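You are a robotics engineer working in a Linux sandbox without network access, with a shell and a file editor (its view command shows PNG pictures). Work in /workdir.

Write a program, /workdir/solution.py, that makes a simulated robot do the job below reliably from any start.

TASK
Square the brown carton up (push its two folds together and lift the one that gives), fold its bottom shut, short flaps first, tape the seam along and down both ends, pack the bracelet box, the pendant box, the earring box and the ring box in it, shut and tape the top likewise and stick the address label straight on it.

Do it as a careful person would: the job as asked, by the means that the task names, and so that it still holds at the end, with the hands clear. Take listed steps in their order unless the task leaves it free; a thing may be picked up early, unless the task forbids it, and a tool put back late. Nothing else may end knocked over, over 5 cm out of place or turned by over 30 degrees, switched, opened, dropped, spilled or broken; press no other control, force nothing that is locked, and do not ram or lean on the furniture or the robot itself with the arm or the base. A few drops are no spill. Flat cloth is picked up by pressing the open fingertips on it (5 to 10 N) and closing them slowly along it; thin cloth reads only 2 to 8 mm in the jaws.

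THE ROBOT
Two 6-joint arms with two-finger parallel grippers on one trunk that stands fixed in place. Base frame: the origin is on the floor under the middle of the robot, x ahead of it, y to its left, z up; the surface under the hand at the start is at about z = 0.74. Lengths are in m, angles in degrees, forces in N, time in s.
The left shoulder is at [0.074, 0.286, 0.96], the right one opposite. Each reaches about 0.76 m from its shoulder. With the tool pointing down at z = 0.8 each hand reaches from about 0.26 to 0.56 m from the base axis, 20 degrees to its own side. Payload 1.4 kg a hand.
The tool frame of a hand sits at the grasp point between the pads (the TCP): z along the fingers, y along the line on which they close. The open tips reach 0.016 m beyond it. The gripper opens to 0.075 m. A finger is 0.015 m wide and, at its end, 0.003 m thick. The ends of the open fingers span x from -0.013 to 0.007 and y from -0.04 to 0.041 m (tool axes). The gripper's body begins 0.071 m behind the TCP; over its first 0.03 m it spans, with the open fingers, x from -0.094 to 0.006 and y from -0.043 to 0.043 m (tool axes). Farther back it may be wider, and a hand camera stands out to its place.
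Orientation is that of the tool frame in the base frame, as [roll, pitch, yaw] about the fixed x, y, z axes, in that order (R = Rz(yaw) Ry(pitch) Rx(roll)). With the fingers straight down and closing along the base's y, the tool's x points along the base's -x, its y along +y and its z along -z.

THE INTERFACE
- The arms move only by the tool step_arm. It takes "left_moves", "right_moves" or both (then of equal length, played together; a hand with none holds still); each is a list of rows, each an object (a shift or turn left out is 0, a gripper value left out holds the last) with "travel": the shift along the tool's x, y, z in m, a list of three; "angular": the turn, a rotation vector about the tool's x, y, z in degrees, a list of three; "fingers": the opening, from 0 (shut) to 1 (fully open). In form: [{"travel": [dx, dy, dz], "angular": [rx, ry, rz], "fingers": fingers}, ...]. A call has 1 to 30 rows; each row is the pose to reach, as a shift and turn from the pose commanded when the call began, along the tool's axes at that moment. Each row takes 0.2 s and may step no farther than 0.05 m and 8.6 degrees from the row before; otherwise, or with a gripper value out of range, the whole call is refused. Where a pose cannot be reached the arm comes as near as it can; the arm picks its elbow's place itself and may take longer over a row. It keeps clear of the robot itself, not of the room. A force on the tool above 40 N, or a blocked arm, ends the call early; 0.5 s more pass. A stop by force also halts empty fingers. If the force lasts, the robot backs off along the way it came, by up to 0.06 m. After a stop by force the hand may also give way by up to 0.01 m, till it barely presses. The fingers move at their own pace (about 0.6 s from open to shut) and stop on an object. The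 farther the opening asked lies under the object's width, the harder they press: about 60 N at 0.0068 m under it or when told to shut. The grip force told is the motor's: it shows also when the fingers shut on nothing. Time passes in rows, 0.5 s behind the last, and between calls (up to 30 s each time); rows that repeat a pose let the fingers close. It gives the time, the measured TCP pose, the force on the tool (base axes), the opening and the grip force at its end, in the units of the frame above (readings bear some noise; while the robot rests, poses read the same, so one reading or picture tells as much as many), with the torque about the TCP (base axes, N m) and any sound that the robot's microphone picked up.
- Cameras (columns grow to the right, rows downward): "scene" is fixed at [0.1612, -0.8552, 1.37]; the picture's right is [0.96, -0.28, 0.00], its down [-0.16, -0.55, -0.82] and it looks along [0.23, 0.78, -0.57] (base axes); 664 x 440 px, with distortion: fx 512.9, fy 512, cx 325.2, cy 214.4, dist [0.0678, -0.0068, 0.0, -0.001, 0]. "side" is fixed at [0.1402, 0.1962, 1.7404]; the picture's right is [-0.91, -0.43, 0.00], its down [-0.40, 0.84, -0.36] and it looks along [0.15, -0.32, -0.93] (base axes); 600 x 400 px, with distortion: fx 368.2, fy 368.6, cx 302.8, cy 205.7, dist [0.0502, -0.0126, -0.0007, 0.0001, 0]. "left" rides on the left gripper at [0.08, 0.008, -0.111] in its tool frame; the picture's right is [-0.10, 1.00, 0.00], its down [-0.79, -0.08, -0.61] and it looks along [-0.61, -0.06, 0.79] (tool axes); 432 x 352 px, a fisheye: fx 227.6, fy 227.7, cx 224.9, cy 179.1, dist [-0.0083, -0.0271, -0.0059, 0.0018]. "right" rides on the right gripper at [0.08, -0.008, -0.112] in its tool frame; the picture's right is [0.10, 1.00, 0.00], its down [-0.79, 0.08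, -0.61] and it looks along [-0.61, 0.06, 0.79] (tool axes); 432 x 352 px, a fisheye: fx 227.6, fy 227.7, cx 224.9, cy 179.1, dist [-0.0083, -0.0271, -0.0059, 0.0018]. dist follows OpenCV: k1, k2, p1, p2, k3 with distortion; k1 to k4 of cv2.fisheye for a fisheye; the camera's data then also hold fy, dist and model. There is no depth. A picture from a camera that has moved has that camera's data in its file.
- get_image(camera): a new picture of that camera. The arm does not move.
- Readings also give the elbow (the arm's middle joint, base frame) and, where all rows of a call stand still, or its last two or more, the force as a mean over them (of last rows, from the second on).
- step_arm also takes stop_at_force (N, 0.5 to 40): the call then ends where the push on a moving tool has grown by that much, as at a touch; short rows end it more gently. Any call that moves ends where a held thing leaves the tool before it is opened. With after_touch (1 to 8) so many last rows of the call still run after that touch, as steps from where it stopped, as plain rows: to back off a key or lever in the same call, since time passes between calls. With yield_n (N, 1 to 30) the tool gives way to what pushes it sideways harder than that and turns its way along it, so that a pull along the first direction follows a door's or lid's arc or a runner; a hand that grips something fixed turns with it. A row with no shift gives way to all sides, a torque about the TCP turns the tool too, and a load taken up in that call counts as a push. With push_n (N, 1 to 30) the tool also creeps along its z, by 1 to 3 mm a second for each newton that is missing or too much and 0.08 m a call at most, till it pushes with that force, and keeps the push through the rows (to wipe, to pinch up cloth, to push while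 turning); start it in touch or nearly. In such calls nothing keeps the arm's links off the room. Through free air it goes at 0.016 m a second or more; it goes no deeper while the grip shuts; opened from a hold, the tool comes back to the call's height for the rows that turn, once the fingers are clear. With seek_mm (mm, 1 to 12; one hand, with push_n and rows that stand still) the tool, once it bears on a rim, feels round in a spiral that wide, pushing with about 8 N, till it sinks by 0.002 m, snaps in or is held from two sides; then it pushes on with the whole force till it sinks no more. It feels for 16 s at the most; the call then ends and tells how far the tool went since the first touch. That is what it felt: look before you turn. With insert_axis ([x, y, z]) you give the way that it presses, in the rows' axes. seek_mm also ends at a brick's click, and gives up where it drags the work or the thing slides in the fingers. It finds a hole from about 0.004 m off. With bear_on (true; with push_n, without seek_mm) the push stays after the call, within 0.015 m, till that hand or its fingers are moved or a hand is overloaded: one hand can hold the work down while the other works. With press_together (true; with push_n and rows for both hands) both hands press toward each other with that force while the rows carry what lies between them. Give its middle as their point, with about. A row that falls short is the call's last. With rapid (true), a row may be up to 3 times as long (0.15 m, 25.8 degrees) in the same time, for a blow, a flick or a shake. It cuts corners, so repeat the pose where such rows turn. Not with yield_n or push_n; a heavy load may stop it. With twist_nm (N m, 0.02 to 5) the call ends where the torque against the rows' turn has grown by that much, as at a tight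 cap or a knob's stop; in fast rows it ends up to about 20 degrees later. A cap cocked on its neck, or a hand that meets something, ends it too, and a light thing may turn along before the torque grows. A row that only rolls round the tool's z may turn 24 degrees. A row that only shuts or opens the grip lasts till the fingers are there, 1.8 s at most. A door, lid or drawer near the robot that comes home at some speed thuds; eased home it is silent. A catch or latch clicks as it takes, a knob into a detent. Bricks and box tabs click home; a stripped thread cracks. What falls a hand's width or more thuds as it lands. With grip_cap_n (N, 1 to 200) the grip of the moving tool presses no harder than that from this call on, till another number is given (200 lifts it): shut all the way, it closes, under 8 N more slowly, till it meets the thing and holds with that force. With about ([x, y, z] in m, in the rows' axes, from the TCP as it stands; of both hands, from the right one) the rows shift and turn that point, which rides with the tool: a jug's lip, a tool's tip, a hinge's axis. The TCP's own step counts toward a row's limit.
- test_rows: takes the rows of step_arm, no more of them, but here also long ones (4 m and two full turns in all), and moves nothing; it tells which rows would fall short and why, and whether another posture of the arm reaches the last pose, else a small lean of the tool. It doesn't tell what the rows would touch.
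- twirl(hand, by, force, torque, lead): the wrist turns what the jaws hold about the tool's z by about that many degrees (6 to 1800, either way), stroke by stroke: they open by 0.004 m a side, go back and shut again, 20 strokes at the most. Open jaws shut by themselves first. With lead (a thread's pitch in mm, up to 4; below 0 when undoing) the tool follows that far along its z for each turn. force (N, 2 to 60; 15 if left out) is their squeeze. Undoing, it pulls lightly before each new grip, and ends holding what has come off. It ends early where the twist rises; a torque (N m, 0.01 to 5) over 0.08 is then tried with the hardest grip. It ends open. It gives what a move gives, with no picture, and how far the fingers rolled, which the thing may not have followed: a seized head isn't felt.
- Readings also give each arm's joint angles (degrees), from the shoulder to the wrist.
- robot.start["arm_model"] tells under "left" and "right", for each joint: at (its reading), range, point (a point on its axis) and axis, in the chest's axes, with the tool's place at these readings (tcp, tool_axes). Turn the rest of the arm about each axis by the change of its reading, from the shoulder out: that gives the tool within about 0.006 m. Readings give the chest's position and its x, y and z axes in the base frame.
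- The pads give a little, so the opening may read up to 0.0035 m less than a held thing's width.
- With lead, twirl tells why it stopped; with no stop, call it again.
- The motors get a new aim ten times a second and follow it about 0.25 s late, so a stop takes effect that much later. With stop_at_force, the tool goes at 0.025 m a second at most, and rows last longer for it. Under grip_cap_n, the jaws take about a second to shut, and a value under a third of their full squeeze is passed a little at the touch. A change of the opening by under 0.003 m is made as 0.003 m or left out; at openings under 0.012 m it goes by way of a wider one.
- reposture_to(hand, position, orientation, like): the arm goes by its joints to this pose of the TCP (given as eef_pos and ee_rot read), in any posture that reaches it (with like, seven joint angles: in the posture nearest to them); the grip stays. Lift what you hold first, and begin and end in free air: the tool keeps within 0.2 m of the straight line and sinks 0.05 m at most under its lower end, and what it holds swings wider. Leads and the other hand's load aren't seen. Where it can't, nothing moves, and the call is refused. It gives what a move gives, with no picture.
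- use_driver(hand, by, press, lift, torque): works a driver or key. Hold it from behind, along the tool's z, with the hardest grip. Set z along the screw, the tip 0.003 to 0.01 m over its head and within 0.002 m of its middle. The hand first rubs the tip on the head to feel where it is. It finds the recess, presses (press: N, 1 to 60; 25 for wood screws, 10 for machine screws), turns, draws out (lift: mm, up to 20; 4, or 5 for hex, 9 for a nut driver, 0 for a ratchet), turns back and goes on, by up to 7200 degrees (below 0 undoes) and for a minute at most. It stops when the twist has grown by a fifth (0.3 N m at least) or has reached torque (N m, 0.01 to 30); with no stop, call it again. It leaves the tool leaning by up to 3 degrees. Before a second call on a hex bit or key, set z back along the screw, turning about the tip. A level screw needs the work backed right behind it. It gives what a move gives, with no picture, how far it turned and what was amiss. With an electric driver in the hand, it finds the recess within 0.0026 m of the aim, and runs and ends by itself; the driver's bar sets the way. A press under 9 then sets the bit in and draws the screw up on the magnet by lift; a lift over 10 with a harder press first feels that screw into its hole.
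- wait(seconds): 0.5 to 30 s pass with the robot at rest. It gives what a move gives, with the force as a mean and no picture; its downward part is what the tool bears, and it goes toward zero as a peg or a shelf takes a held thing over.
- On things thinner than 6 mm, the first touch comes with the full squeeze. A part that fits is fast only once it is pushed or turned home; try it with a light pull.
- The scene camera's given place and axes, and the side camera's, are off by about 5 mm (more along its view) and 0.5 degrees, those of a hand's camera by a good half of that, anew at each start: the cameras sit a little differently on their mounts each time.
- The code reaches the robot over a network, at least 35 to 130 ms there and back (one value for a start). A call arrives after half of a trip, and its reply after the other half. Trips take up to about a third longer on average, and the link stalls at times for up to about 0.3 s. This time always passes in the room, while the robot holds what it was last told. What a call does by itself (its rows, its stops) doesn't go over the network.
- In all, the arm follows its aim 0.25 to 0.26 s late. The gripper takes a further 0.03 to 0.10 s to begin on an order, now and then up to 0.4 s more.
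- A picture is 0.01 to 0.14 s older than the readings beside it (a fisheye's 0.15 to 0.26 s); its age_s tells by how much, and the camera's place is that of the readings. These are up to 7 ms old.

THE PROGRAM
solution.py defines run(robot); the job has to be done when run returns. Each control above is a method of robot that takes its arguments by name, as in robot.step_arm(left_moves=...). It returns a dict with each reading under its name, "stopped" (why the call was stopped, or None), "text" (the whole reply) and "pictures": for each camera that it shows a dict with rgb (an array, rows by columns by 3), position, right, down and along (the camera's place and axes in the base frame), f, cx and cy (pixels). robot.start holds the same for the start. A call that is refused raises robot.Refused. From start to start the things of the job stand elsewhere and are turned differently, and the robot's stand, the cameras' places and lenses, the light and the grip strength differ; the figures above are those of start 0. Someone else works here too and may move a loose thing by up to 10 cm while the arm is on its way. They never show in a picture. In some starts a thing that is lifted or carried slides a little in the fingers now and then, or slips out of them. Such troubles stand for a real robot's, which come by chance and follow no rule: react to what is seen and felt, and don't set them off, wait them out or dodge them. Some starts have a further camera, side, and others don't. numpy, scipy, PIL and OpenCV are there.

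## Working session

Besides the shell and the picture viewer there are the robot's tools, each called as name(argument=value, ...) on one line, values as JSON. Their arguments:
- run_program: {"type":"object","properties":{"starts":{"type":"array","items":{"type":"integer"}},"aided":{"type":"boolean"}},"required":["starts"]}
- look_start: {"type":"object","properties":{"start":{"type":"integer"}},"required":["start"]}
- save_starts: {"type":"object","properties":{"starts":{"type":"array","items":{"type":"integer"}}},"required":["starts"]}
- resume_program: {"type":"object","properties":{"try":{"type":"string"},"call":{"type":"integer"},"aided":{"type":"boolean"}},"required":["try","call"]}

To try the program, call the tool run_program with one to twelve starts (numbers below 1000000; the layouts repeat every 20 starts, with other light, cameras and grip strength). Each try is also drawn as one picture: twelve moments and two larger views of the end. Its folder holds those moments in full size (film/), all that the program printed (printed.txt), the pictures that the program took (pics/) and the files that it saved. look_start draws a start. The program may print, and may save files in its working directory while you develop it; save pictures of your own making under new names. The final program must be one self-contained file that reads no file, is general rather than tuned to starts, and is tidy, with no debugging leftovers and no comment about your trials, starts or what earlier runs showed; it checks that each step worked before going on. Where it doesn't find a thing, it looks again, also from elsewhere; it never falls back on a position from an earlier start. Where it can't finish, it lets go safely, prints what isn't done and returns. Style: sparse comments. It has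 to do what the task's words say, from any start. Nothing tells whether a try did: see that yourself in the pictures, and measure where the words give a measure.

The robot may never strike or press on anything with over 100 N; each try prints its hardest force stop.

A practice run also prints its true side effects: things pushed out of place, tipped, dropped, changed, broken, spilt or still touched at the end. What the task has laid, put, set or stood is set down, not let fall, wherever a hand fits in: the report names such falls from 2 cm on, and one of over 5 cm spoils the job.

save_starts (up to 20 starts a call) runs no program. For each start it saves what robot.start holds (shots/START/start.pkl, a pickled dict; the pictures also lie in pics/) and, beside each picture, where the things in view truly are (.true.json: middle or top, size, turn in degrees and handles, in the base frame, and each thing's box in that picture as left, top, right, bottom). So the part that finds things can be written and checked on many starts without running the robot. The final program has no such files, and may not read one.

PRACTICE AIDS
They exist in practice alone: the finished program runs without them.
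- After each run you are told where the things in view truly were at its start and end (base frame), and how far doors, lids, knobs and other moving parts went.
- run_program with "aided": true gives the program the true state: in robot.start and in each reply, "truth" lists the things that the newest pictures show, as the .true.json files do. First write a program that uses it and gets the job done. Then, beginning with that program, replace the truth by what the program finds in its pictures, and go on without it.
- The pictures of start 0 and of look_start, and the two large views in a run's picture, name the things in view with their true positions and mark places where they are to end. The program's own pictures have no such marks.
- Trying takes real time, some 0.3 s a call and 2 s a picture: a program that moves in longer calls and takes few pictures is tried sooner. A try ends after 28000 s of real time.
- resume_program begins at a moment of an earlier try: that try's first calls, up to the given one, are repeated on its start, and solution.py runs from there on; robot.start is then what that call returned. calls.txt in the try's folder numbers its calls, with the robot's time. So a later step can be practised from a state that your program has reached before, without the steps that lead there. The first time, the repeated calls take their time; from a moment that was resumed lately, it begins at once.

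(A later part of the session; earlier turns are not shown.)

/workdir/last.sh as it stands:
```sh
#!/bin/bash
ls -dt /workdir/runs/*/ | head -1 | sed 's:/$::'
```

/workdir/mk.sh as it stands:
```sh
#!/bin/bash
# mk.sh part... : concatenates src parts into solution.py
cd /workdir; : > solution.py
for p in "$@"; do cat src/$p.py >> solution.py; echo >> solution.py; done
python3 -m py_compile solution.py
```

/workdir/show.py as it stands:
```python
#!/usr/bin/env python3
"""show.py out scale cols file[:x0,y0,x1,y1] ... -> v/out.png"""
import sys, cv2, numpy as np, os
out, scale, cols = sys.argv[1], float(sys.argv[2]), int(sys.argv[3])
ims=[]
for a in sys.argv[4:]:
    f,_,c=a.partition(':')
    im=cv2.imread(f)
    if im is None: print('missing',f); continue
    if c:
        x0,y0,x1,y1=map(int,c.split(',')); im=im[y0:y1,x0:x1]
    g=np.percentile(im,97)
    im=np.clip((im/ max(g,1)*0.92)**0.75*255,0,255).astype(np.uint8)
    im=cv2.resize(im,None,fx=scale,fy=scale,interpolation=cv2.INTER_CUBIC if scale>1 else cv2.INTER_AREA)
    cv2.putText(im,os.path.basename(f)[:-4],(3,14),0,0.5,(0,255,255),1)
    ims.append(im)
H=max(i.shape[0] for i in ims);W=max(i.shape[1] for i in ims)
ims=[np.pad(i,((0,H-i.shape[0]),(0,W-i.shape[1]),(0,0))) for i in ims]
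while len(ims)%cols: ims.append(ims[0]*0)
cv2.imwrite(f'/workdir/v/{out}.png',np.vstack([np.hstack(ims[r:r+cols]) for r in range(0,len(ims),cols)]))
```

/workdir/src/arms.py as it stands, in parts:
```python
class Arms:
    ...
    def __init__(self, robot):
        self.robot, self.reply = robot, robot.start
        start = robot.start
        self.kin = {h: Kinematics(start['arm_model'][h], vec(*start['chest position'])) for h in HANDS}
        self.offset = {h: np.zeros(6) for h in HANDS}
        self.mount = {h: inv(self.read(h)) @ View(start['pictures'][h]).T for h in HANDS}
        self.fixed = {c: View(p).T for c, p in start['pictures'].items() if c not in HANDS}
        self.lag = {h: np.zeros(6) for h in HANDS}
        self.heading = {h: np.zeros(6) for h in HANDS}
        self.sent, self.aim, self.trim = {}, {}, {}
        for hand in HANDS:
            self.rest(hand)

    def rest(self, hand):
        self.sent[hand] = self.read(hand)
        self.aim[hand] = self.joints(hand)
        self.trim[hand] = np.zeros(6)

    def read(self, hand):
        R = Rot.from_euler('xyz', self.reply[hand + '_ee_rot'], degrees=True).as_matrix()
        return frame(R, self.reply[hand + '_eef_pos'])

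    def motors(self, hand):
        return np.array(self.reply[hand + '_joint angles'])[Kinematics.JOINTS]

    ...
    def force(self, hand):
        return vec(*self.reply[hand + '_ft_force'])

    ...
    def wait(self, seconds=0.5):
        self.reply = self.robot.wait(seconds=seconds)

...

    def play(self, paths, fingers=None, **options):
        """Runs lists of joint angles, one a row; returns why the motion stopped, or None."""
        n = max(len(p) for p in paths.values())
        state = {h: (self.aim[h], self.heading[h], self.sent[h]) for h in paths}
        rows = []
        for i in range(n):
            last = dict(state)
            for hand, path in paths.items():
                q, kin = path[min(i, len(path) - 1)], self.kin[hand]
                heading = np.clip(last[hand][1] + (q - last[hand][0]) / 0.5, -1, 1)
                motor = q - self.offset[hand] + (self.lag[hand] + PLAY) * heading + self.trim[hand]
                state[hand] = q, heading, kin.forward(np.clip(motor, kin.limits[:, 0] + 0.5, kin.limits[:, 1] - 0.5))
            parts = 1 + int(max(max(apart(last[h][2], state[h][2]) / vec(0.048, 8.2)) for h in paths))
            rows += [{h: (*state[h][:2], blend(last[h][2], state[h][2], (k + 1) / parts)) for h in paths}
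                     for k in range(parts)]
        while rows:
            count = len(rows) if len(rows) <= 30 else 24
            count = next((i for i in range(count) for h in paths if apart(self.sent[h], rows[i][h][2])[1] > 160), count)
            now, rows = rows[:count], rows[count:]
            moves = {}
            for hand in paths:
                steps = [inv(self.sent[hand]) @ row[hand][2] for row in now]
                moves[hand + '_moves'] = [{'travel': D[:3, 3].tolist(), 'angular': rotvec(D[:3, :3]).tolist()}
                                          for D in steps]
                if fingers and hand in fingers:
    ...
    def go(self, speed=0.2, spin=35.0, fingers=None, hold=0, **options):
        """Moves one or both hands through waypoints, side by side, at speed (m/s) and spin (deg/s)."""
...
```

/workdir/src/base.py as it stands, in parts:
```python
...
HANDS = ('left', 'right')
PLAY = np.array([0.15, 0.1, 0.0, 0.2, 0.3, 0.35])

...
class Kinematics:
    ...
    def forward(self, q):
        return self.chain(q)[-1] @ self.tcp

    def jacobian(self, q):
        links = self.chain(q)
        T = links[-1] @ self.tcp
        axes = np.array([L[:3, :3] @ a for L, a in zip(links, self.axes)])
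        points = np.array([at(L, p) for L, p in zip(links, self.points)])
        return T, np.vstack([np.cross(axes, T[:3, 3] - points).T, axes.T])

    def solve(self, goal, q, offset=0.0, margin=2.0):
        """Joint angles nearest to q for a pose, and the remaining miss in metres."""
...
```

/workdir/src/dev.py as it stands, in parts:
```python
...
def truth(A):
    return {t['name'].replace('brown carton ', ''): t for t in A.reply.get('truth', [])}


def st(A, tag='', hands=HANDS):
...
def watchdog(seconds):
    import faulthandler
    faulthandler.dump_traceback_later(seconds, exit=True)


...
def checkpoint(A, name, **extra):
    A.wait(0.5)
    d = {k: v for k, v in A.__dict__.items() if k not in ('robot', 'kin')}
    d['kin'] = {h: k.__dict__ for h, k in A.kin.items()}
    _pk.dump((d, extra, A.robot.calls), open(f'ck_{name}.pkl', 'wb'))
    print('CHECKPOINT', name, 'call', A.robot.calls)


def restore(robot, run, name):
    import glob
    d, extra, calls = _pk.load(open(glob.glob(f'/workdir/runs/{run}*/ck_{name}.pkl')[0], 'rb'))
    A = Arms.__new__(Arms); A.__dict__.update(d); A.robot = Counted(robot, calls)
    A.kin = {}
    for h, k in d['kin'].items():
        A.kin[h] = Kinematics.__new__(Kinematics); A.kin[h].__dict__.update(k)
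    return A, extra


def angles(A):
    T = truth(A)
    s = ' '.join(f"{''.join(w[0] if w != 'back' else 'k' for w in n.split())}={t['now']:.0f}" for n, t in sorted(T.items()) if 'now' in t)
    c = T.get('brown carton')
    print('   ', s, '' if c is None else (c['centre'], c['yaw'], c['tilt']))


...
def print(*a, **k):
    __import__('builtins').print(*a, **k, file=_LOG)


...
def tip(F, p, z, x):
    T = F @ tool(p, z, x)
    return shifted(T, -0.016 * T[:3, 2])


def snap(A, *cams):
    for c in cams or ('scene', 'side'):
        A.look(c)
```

View /workdir/v/a.png

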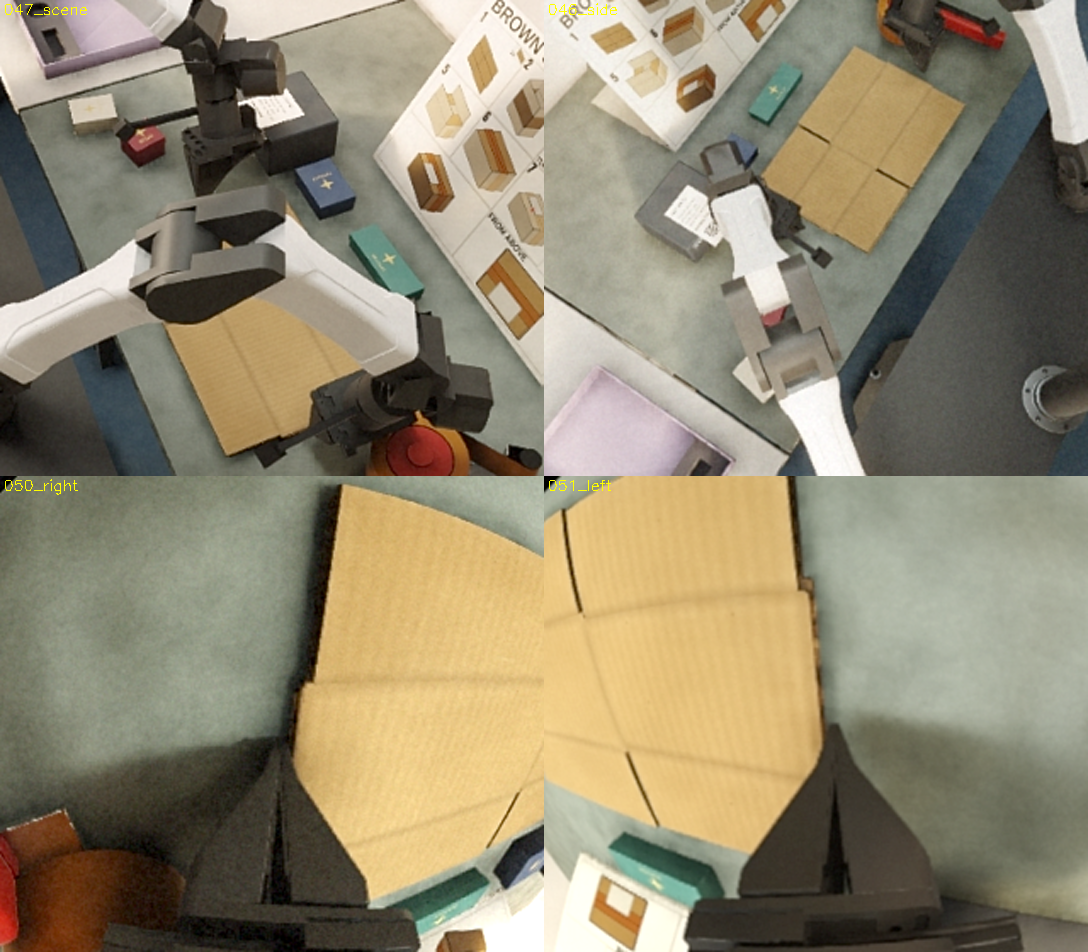

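```bash
cd /workdir; cat > src/x.py <<'EOF'
def run(robot):
    watchdog(400)
    A,e=restore(robot,'005_start8','cal'); F=e['F']
    L=lambda a,z,b=-0.015: tip(F,(a,b,z),(0.15,0.35,-1),-Y)
    R=lambda a,z,b=-0.015: tip(F,(a,b,z),(-0.45,0.25,-1),-Y)
    A.go(left=[L(-0.12,0.16),L(-0.115,0.03)],right=[R(0.255,0.16),R(0.255,0.03)],fingers=0,hold=1); st(A,'above')
    A.go(left=L(-0.115,-0.003),right=R(0.255,-0.003),speed=0.04,hold=1); st(A,'down')
    A.go(left=L(-0.095,-0.003),right=R(0.235,-0.001),speed=0.02,hold=1); st(A,'touch'); angles(A)
    A.go(left=L(-0.088,-0.003),right=R(0.222,0.002),speed=0.02,hold=1); st(A,'push'); angles(A)
    snap(A,'right')
    for th in (5,10,20,35,50,70,90):
        r=np.interp(th,(10,35),(0.122,0.13))
        A.go(left=L(np.interp(th,(10,35),(-0.088,-0.102)),-0.003),right=R(0.1+r*np.cos(np.radians(th)),r*np.sin(np.radians(th))),speed=0.04,hold=1); st(A,f'th{th}'); angles(A)
        if th in (10,50,90): snap(A,'scene','right')
    checkpoint(A,'sq',F=F)
    A.go(right=R(0.17,0.13),left=L(-0.12,0.01),speed=0.04); st(A,'rel'); angles(A)
    A.wait(3); angles(A); snap(A)
EOF
./mk.sh base arms vision survey dev x
cat > rep.sh <<'EOF'
#!/bin/bash
D=$(/workdir/last.sh); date; echo $D; cat $D/log.txt | cut -c1-260; tail -5 $D/printed.txt; ls $D/pics/*.png | xargs -n1 basename | sed 's/.png//' | tr '\n' ' '
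EOF
chmod +x rep.sh
```

```text
(no output)
```

resume_program(try="005_start8", call=34, aided=true)

```text
start 8: the program ran to its end; ended at 84 s after 23 calls; force stops 0; side effects: parcel right is still touched; parcel left is still touched; picture: runs/007_start8/film.png
truly, at the start (base frame, m): brown carton middle [0.415, -0.17, 0.742], turned -90.0 degrees; bracelet box middle [0.6, -0.24, 0.753], turned -88.0 degrees; brown carton inside top [0.373, -0.17, 0.813], turned -90.0 degrees; pendant box middle [0.588, -0.088, 0.755], turned -180.0 degrees; earring box middle [0.335, 0.187, 0.754], turned 80.0 degrees; ring box middle [0.381, 0.097, 0.759], turned 13.0 degrees; address label middle [0.548, 0.035, 0.815], turned -90.0 degrees; care box middle [0.425, 0.405, 0.755], turned -90.0 degrees; brown carton left bottom flap middle [0.335, -0.14, 0.748], turned to 0.0 degrees (shut 90.0, open 0.0); brown carton front bottom flap middle [0.331, -0.17, 0.742], turned to 0.0 degrees (shut 90.0, open 0.0); brown carton left wall middle [0.415, -0.14, 0.748], turned to 2.0 degrees (shut 90.0, open 0.0); brown carton back bottom flap middle [0.331, -0.31, 0.751], turned to 0.0 degrees (shut 90.0, open 0.0); brown carton right bottom flap middle [0.335, -0.34, 0.744], turned to -0.0 degrees (shut 90.0, open 0.0); brown carton back wall middle [0.415, -0.31, 0.751], turned to 178.0 degrees (shut 90.0, open 0.0); brown carton left top flap middle [0.495, -0.14, 0.748], turned to 0.0 degrees (shut 90.0, open 0.0); brown carton right wall middle [0.415, -0.34, 0.744], turned to 2.0 degrees (shut 90.0, open 0.0)
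truly, at the end (base frame, m): brown carton middle [0.419, -0.14, 0.778], turned -90.0 degrees; bracelet box middle [0.6, -0.24, 0.753], turned -88.0 degrees; brown carton inside top [0.377, -0.114, 0.845], turned -90.0 degrees; pendant box middle [0.588, -0.088, 0.755], turned -180.0 degrees; earring box middle [0.335, 0.187, 0.754], turned 80.0 degrees; ring box middle [0.381, 0.097, 0.759], turned 13.0 degrees; address label middle [0.548, 0.035, 0.815], turned -90.0 degrees; brown carton left wall middle [0.418, -0.109, 0.773], turned to 2.0 degrees (shut 90.0, open 0.0); brown carton right wall middle [0.42, -0.298, 0.841], turned to 2.0 degrees (shut 90.0, open 0.0); brown carton left bottom flap middle [0.338, -0.11, 0.773], turned to 0.0 degrees (shut 90.0, open 0.0); brown carton right bottom flap middle [0.34, -0.298, 0.841], turned to -0.0 degrees (shut 90.0, open 0.0); brown carton back wall middle [0.42, -0.267, 0.836], turned to 178.0 degrees (shut 90.0, open 0.0); brown carton front bottom flap middle [0.335, -0.14, 0.778], turned to -0.0 degrees (shut 90.0, open 0.0); brown carton left top flap middle [0.498, -0.109, 0.772], turned to 0.0 degrees (shut 90.0, open 0.0); brown carton back bottom flap middle [0.336, -0.268, 0.836], turned to 0.0 degrees (shut 90.0, open 0.0); brown carton front top flap middle [0.502, -0.139, 0.777], turned to -0.0 degrees (shut 90.0, open 0.0)
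truly, parts that move: brown carton left bottom flap turns from 90 (shut) to 0 (open) degrees: 0 at the start, 0 to 0 on the way, 0 at the end; brown carton front bottom flap turns from 90 (shut) to 0 (open) degrees: 0 at the start, 0 to 0 on the way, -0 at the end; brown carton left wall turns from 90 (shut) to 0 (open) degrees: 2 at the start, 2 to 2 on the way, 2 at the end; brown carton back bottom flap turns from 90 (shut) to 0 (open) degrees: 0 at the start, 0 to 0 on the way, 0 at the end; brown carton right bottom flap turns from 90 (shut) to 0 (open) degrees: -0 at the start, -0 to -0 on the way, -0 at the end; brown carton back wall turns from 90 (shut) to 0 (open) degrees: 178 at the start, 178 to 178 on the way, 178 at the end; brown carton left top flap turns from 90 (shut) to 0 (open) degrees: 0 at the start, 0 to 0 on the way, 0 at the end; brown carton right wall turns from 90 (shut) to 0 (open) degrees: 2 at the start, 2 to 2 on the way, 2 at the end
```

```bash
cd /workdir; ./rep.sh
```

```text
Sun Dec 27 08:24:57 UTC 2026
/workdir/runs/007_start8
[58.1] above stop=None | l p[ 0.385 -0.042  0.778] lag[-3  6 -6] 1.4d F[1 0 2] w0.0 | r p[ 0.391 -0.424  0.781] lag[-5  2 -4] 1.2d F[0 0 2] w0.0
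[59.9] down stop=None | l p[ 0.387 -0.044  0.76 ] lag[-1  3  8] 0.6d F[1 1 8] w0.0 | r p[ 0.394 -0.426  0.761] lag[-2  0  9] 0.5d F[0 0 9] w0.0
[62.0] touch stop=None | l p[ 0.388 -0.048  0.761] lag[ 0 20  9] 3.6d F[-7 14  8] w0.0 | r p[ 0.394 -0.424  0.76 ] lag[ -2 -18   7] 2.3d F[  1 -10   4] w0.0
    kbf=0 kw=178 lbf=0 ltf=0 lw=2 rbf=-0 rtf=-0 rw=2 ([0.415, -0.17, 0.742], -90.0, 0)
[63.6] push stop=None | l p[ 0.388 -0.049  0.761] lag[ 0 26  9] 4.7d F[-8 14  8] w0.0 | r p[ 0.398 -0.411  0.76 ] lag[  3 -17   4] 3.1d F[ 3 -9  0] w0.0
    kbf=0 kw=178 lbf=0 ltf=0 lw=2 rbf=-0 rtf=-0 rw=2 ([0.415, -0.165, 0.742], -90.0, 0)
[64.9] th5 stop=None | l p[ 0.388 -0.048  0.761] lag[ 0 27  9] 4.9d F[-8 13  8] w0.0 | r p[ 0.398 -0.398  0.76 ] lag[ 2 -5 -5] 1.4d F[ 2 -4 -5] w0.0
    kbf=0 kw=178 fbf=0 lbf=0 ltf=0 lw=2 rbf=-0 rtf=-0 rw=2 ([0.417, -0.153, 0.742], -91.0, 0)
[66.2] th10 stop=None | l p[ 0.389 -0.049  0.761] lag[ 0 26  9] 4.8d F[-8 12  8] w0.0 | r p[ 0.396 -0.398  0.768] lag[ 0 -6 -7] 1.4d F[ 0 -4 -5] w0.0
    kbf=0 kw=178 fbf=0 lbf=0 ltf=0 lw=2 rbf=-0 rtf=-0 rw=2 ([0.417, -0.153, 0.744], -91.0, 1)
[67.9] th20 stop=None | l p[ 0.387 -0.048  0.761] lag[-2 21  9] 4.6d F[ 4 -3  7] w0.0 | r p[ 0.397 -0.397  0.792] lag[ 1 -7 -5] 1.4d F[-1 -2 -4] w0.0
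    kbf=0 kw=178 fbf=0 lbf=0 ltf=0 lw=2 rbf=-0 rw=2 ([0.417, -0.153, 0.751], -91.0, 5)
[69.7] th35 stop=None | l p[ 0.387 -0.046  0.76 ] lag[-1 15  8] 3.8d F[ 4 -4  5] w0.0 | r p[ 0.402 -0.391  0.825] lag[  6 -13  -4] 2.6d F[-1 -3 -4] w0.0
    kbf=0 kw=178 fbf=0 ftf=0 lbf=0 ltf=0 lw=2 rbf=-0 rw=2 ([0.418, -0.151, 0.761], -90.0, 11)
[71.6] th50 stop=None | l p[ 0.388 -0.047  0.76 ] lag[-1 14  8] 3.7d F[ 4 -4  5] w0.0 | r p[ 0.408 -0.382  0.852] lag[ 13 -27  -1] 6.3d F[  5 -10   0] w0.0
    kbf=0 kw=178 fbf=0 ftf=0 lbf=0 ltf=0 lw=2 rbf=-0 rw=2 ([0.421, -0.149, 0.769], -89.0, 16)
[73.8] th70 stop=None | l p[ 0.387 -0.047  0.76 ] lag[-1 14  8] 3.6d F[ 3 -4  5] w0.0 | r p[ 0.415 -0.368  0.879] lag[ 21 -52   3] 12.4d F[  5 -16   3] w0.0
    kbf=0 kw=178 fbf=0 ftf=0 lbf=0 ltf=0 lw=2 rbf=-0 rw=2 ([0.423, -0.146, 0.777], -87.0, 20)
[75.9] th90 stop=None | l p[ 0.386 -0.047  0.76 ] lag[-2 14  8] 3.6d F[ 4 -4  5] w0.0 | r p[ 0.446 -0.351  0.9  ] lag[ 52 -80  16] 21.3d F[  7 -19   7] w0.0
    kbf=0 kw=178 fbf=0 ftf=-0 lbf=0 ltf=0 lw=2 rbf=-0 rw=2 ([0.434, -0.141, 0.784], -80.0, 25)
CHECKPOINT sq call 53
[79.7] rel stop=None | l p[ 0.388 -0.038  0.761] lag[ 0  5 -4] 1.4d F[ 7 -7 -3] w0.0 | r p[ 0.404 -0.365  0.881] lag[  9 -23  -3] 6.3d F[-7  1  0] w0.0
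    kbf=0 ktf=0 kw=178 fbf=0 ftf=-0 lbf=0 ltf=0 lw=2 rbf=-0 ([0.419, -0.141, 0.777], -89.0, 21)
    kbf=0 ktf=0 kw=178 fbf=-0 ftf=-0 lbf=0 ltf=0 lw=2 rbf=-0 ([0.419, -0.14, 0.778], -90.0, 21)
051_right 054_scene 055_right 060_scene 061_right 064_scene 065_right 070_scene 071_side 
```

```bash
cd /workdir; python3 - <<'EOF'
s=open('src/arms.py').read()
s=s.replace("""        self.trim[hand] = np.zeros(6)
""","""        self.push[hand] = np.zeros(6)
""").replace("self.sent, self.aim, self.trim = {}, {}, {}","self.sent, self.aim, self.push = {}, {}, {}")
s=s.replace("def play(self, paths, fingers=None, **options):","def play(self, paths, fingers=None, push=None, **options):")
s=s.replace("""        rows = []
        for i in range(n):
            last = dict(state)
""","""        push = {h: np.r_[push[h], 0, 0, 0][:6] if push and h in push else self.push[h] for h in paths}
        rows = []
        for i in range(n):
            last = dict(state)
""")
s=s.replace("""                motor = q - self.offset[hand] + (self.lag[hand] + PLAY) * heading + self.trim[hand]
""","""                wrench = self.push[hand] + (push[hand] - self.push[hand]) * (i + 1) / n
                motor = q - self.offset[hand] + (self.lag[hand] + PLAY) * heading
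                motor += np.degrees(kin.jacobian(q)[1].T @ wrench / STIFFNESS)
""")
s=s.replace("""        while rows:
""","""        self.push.update(push)
        while rows:
""")
open('src/arms.py','w').write(s)
s=open('src/base.py').read()
s=s.replace("PLAY = np","STIFFNESS = np.array([80.0, 80.0, 80.0, 10.0, 10.0, 10.0])\nPLAY = np")
open('src/base.py','w').write(s)
s=open('src/dev.py').read()
s=s.replace("    A.kin = {}\n","    A.kin = {}\n    A.__dict__.setdefault('push', {h: np.zeros(6) for h in HANDS})\n")
s+='''

def stiff(A):
    for h in HANDS:
        qc, _ = A.kin[h].solve(A.sent[h], A.motors(h), margin=0)
        tau = A.kin[h].jacobian(A.motors(h))[1].T @ np.r_[A.force(h), A.reply[h + '_moment']]
        print('      ', h[0], 'dq', np.round(qc - A.motors(h), 1), 'tau', np.round(-tau, 2), 'k', np.round(-tau / np.radians(qc - A.motors(h))))
'''
open('src/dev.py','w').write(s)
EOF
cat > src/x.py <<'EOF'
def run(robot):
    watchdog(400)
    A,e=restore(robot,'005_start8','cal'); F=e['F']; a=F[:3,0]
    L=lambda a,z,b=-0.0: tip(F,(a,b,z),(0.15,0.35,-1),-Y)
    R=lambda a,z,b=-0.0: tip(F,(a,b,z),(-0.45,0.25,-1),-Y)
    A.go(left=[L(-0.11,0.16),L(-0.11,0.03)],right=[R(0.255,0.16),R(0.255,0.03)],fingers=0,hold=1)
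    A.go(left=L(-0.108,-0.002),right=R(0.255,0.0),speed=0.04,hold=1); st(A,'down')
    A.go(left=L(-0.104,-0.002),right=R(0.24,0.002),speed=0.02,hold=2,push=dict(left=a*8,right=-a*10)); st(A,'touch'); angles(A); stiff(A)
    A.go(left=L(-0.104,-0.002),right=R(0.24,0.015),speed=0.02,hold=2,push=dict(left=a*12,right=-a*15)); st(A,'lift'); angles(A)
    for f in (20,25,30,35):
        A.go(left=L(-0.104,-0.002),right=R(0.24,0.02),speed=0.02,hold=3,push=dict(left=a*f,right=-a*f)); st(A,f'f{f}'); angles(A)
        if f==30: stiff(A)
        if truth(A)['left wall']['now']>5: break
    snap(A,'right','left','side')
    checkpoint(A,'sq',F=F)
EOF
./mk.sh base arms vision survey dev x
```

```text
(no output)
```

resume_program(try="005_start8", call=34, aided=true)

```text
start 8: the program ran to its end; ended at 76 s after 12 calls; force stops 0; side effects: parcel right is still touched; parcel left is still touched; picture: runs/008_start8/film.png
truly, at the start (base frame, m): brown carton middle [0.415, -0.17, 0.742], turned -90.0 degrees; bracelet box middle [0.6, -0.24, 0.753], turned -88.0 degrees; brown carton inside top [0.373, -0.17, 0.813], turned -90.0 degrees; pendant box middle [0.588, -0.088, 0.755], turned -180.0 degrees; earring box middle [0.335, 0.187, 0.754], turned 80.0 degrees; ring box middle [0.381, 0.097, 0.759], turned 13.0 degrees; address label middle [0.548, 0.035, 0.815], turned -90.0 degrees; care box middle [0.425, 0.405, 0.755], turned -90.0 degrees; brown carton left bottom flap middle [0.335, -0.14, 0.748], turned to 0.0 degrees (shut 90.0, open 0.0); brown carton front bottom flap middle [0.331, -0.17, 0.742], turned to 0.0 degrees (shut 90.0, open 0.0); brown carton left wall middle [0.415, -0.14, 0.748], turned to 2.0 degrees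 (shut 90.0, open 0.0); brown carton back bottom flap middle [0.331, -0.31, 0.751], turned to 0.0 degrees (shut 90.0, open 0.0); brown carton right bottom flap middle [0.335, -0.34, 0.744], turned to -0.0 degrees (shut 90.0, open 0.0); brown carton back wall middle [0.415, -0.31, 0.751], turned to 178.0 degrees (shut 90.0, open 0.0); brown carton left top flap middle [0.495, -0.14, 0.748], turned to 0.0 degrees (shut 90.0, open 0.0); brown carton right wall middle [0.415, -0.34, 0.744], turned to 2.0 degrees (shut 90.0, open 0.0)
truly, at the end (base frame, m): brown carton middle [0.417, -0.165, 0.748], turned -91.0 degrees; bracelet box middle [0.6, -0.24, 0.753], turned -88.0 degrees; brown carton inside top [0.375, -0.163, 0.82], turned -91.0 degrees; pendant box middle [0.588, -0.088, 0.755], turned -180.0 degrees; earring box middle [0.335, 0.187, 0.754], turned 80.0 degrees; ring box middle [0.381, 0.097, 0.759], turned 13.0 degrees; address label middle [0.548, 0.035, 0.815], turned -90.0 degrees; brown carton left wall middle [0.418, -0.135, 0.754], turned to 2.0 degrees (shut 90.0, open 0.0); brown carton right wall middle [0.415, -0.335, 0.755], turned to 2.0 degrees (shut 90.0, open 0.0); brown carton left bottom flap middle [0.338, -0.134, 0.754], turned to 0.0 degrees (shut 90.0, open 0.0); brown carton back wall middle [0.416, -0.305, 0.76], turned to 178.0 degrees (shut 90.0, open 0.0); brown carton right bottom flap middle [0.335, -0.334, 0.755], turned to -0.0 degrees (shut 90.0, open 0.0); brown carton left top flap middle [0.498, -0.136, 0.754], turned to 0.0 degrees (shut 90.0, open 0.0); red tape gun middle [0.449, -0.523, 0.769], turned 5.0 degrees; brown carton front bottom flap middle [0.334, -0.164, 0.748], turned to 0.0 degrees (shut 90.0, open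 0.0); brown carton back bottom flap middle [0.332, -0.304, 0.76], turned to 0.0 degrees (shut 90.0, open 0.0)
truly, parts that move: brown carton left bottom flap turns from 90 (shut) to 0 (open) degrees: 0 at the start, 0 to 0 on the way, 0 at the end; brown carton front bottom flap turns from 90 (shut) to 0 (open) degrees: 0 at the start, 0 to 0 on the way, 0 at the end; brown carton left wall turns from 90 (shut) to 0 (open) degrees: 2 at the start, 2 to 2 on the way, 2 at the end; brown carton back bottom flap turns from 90 (shut) to 0 (open) degrees: 0 at the start, 0 to 0 on the way, 0 at the end; brown carton right bottom flap turns from 90 (shut) to 0 (open) degrees: -0 at the start, -0 to -0 on the way, -0 at the end; brown carton back wall turns from 90 (shut) to 0 (open) degrees: 178 at the start, 178 to 178 on the way, 178 at the end; brown carton left top flap turns from 90 (shut) to 0 (open) degrees: 0 at the start, 0 to 0 on the way, 0 at the end; brown carton right wall turns from 90 (shut) to 0 (open) degrees: 2 at the start, 2 to 2 on the way, 2 at the end
```

```bash
cd /workdir; ./rep.sh
```

```text
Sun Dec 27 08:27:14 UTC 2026
/workdir/runs/008_start8
[60.1] down stop=None | l p[ 0.403 -0.051  0.76 ] lag[-1  3  7] 0.7d F[1 1 8] w0.0 | r p[ 0.409 -0.425  0.761] lag[-2  1  6] 0.4d F[0 0 7] w0.0
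[62.0] touch stop=None | l p[ 0.406 -0.06   0.762] lag[ 3 -1 10] 0.9d F[-8 19  4] w0.0 | r p[ 0.408 -0.407  0.76 ] lag[-3  4  4] 1.8d F[  2 -15   1] w0.0
    kw=178 fbf=0 lbf=0 ltf=0 lw=2 rbf=-0 rtf=-0 rw=2 ([0.416, -0.164, 0.742], -90.0, 0)
       l dq [ 2.1  1.4 -2.6 -8.1 -4.5  2.5] tau [ 3.44 -1.49 -5.65 -4.15 -1.07  0.84] k [ 95. -59. 123.  29.  14.  19.]
       r dq [ 3.  -0.   2.1  4.  -7.1  3.4] tau [ 4.85  2.16  3.54  1.91 -1.78  0.71] k [   91. -3121.    95.    28.    14.    12.]
[63.9] lift stop=None | l p[ 0.407 -0.06   0.763] lag[ 4 -2 10] 1.1d F[-9 21  5] w0.0 | r p[ 0.409 -0.406  0.766] lag[-2  5 -3] 1.8d F[  3 -17  -4] w0.0
    kw=178 fbf=0 lbf=0 ltf=0 lw=2 rbf=-0 rtf=-0 rw=2 ([0.416, -0.164, 0.743], -90.0, 1)
[66.0] f20 stop=stopped in row 5 (left hand): the arm was blocked (hand on something outside); the commanded pose is now the measured one | l p[ 0.406 -0.059  0.763] lag[1 0 1] 0.3d F[0 2 2] w0.0 | r p[ 0.41  -0.41   0.771] lag[ 0 -2 -1] 0.4d F[ 1 -1 -1] w0.0
    kw=178 fbf=0 lbf=0 ltf=0 lw=2 rbf=-0 rtf=-0 rw=2 ([0.416, -0.164, 0.745], -90.0, 2)
[68.4] f25 stop=stopped in row 6 (left hand): the arm was blocked (hand on something outside); the commanded pose is now the measured one | l p[ 0.405 -0.058  0.762] lag[0 1 1] 0.1d F[-1  1  2] w0.0 | r p[ 0.411 -0.408  0.776] lag[ 1 -1 -1] 0.4d F[ 0 -3  0] w0
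    kw=178 fbf=0 lbf=0 ltf=0 lw=2 rbf=-0 rtf=-0 rw=2 ([0.416, -0.164, 0.746], -90.0, 2)
[70.8] f30 stop=stopped in row 7 (left hand): the arm was blocked (hand on something outside); the commanded pose is now the measured one | l p[ 0.406 -0.058  0.763] lag[1 2 1] 0.3d F[-1  0  0] w0.0 | r p[ 0.409 -0.407  0.776] lag[-1  0  0] 0.3d F[ 1 -4  0] w0
    kw=178 fbf=0 lbf=0 ltf=0 lw=2 rbf=-0 rtf=-0 rw=2 ([0.416, -0.164, 0.746], -90.0, 2)
       l dq [ 0.  -0.   0.1 -0.1 -0.1 -0.1] tau [-0.09 -0.24 -0.34 -0.23  0.07  0.01] k [-422.  290. -193.   96.  -46.   -7.]
       r dq [-0.   0.1 -0.   0.1 -0.  -0.1] tau [ 1.18  0.52  0.96  0.58 -0.49  0.19] k [-141953.     370.   -1357.     491.    2145.    -164.]
[74.0] f35 stop=stopped in row 12 (left hand): the arm was blocked (hand on something outside); the commanded pose is now the measured one | l p[ 0.404 -0.059  0.763] lag[1 2 1] 0.5d F[-5  7 -2] w0.0 | r p[ 0.409 -0.408  0.775] lag[-1  1  0] 0.4d F[ 2 -3 -1] w
    kw=178 fbf=0 lbf=0 ltf=0 lw=2 rbf=-0 rtf=-0 rw=2 ([0.415, -0.165, 0.746], -90.0, 2)
CHECKPOINT sq call 46
056_right 057_left 058_side 
```

```bash
cd /workdir; sed -i 's/STIFFNESS = np.array(\[80.0, 80.0, 80.0, 10.0, 10.0, 10.0\])/STIFFNESS = np.array([95.0, 95.0, 95.0, 29.0, 14.0, 13.0])/' src/base.py
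P=runs/008_start8/pics; ./show.py a 3.4 2 $P/056_right.png:120,0,340,200 $P/057_left.png:120,0,340,200 runs/007_start8/pics/055_right.png:120,0,340,200 runs/007_start8/pics/061_right.png:120,0,340,200
```

```text
(no output)
```

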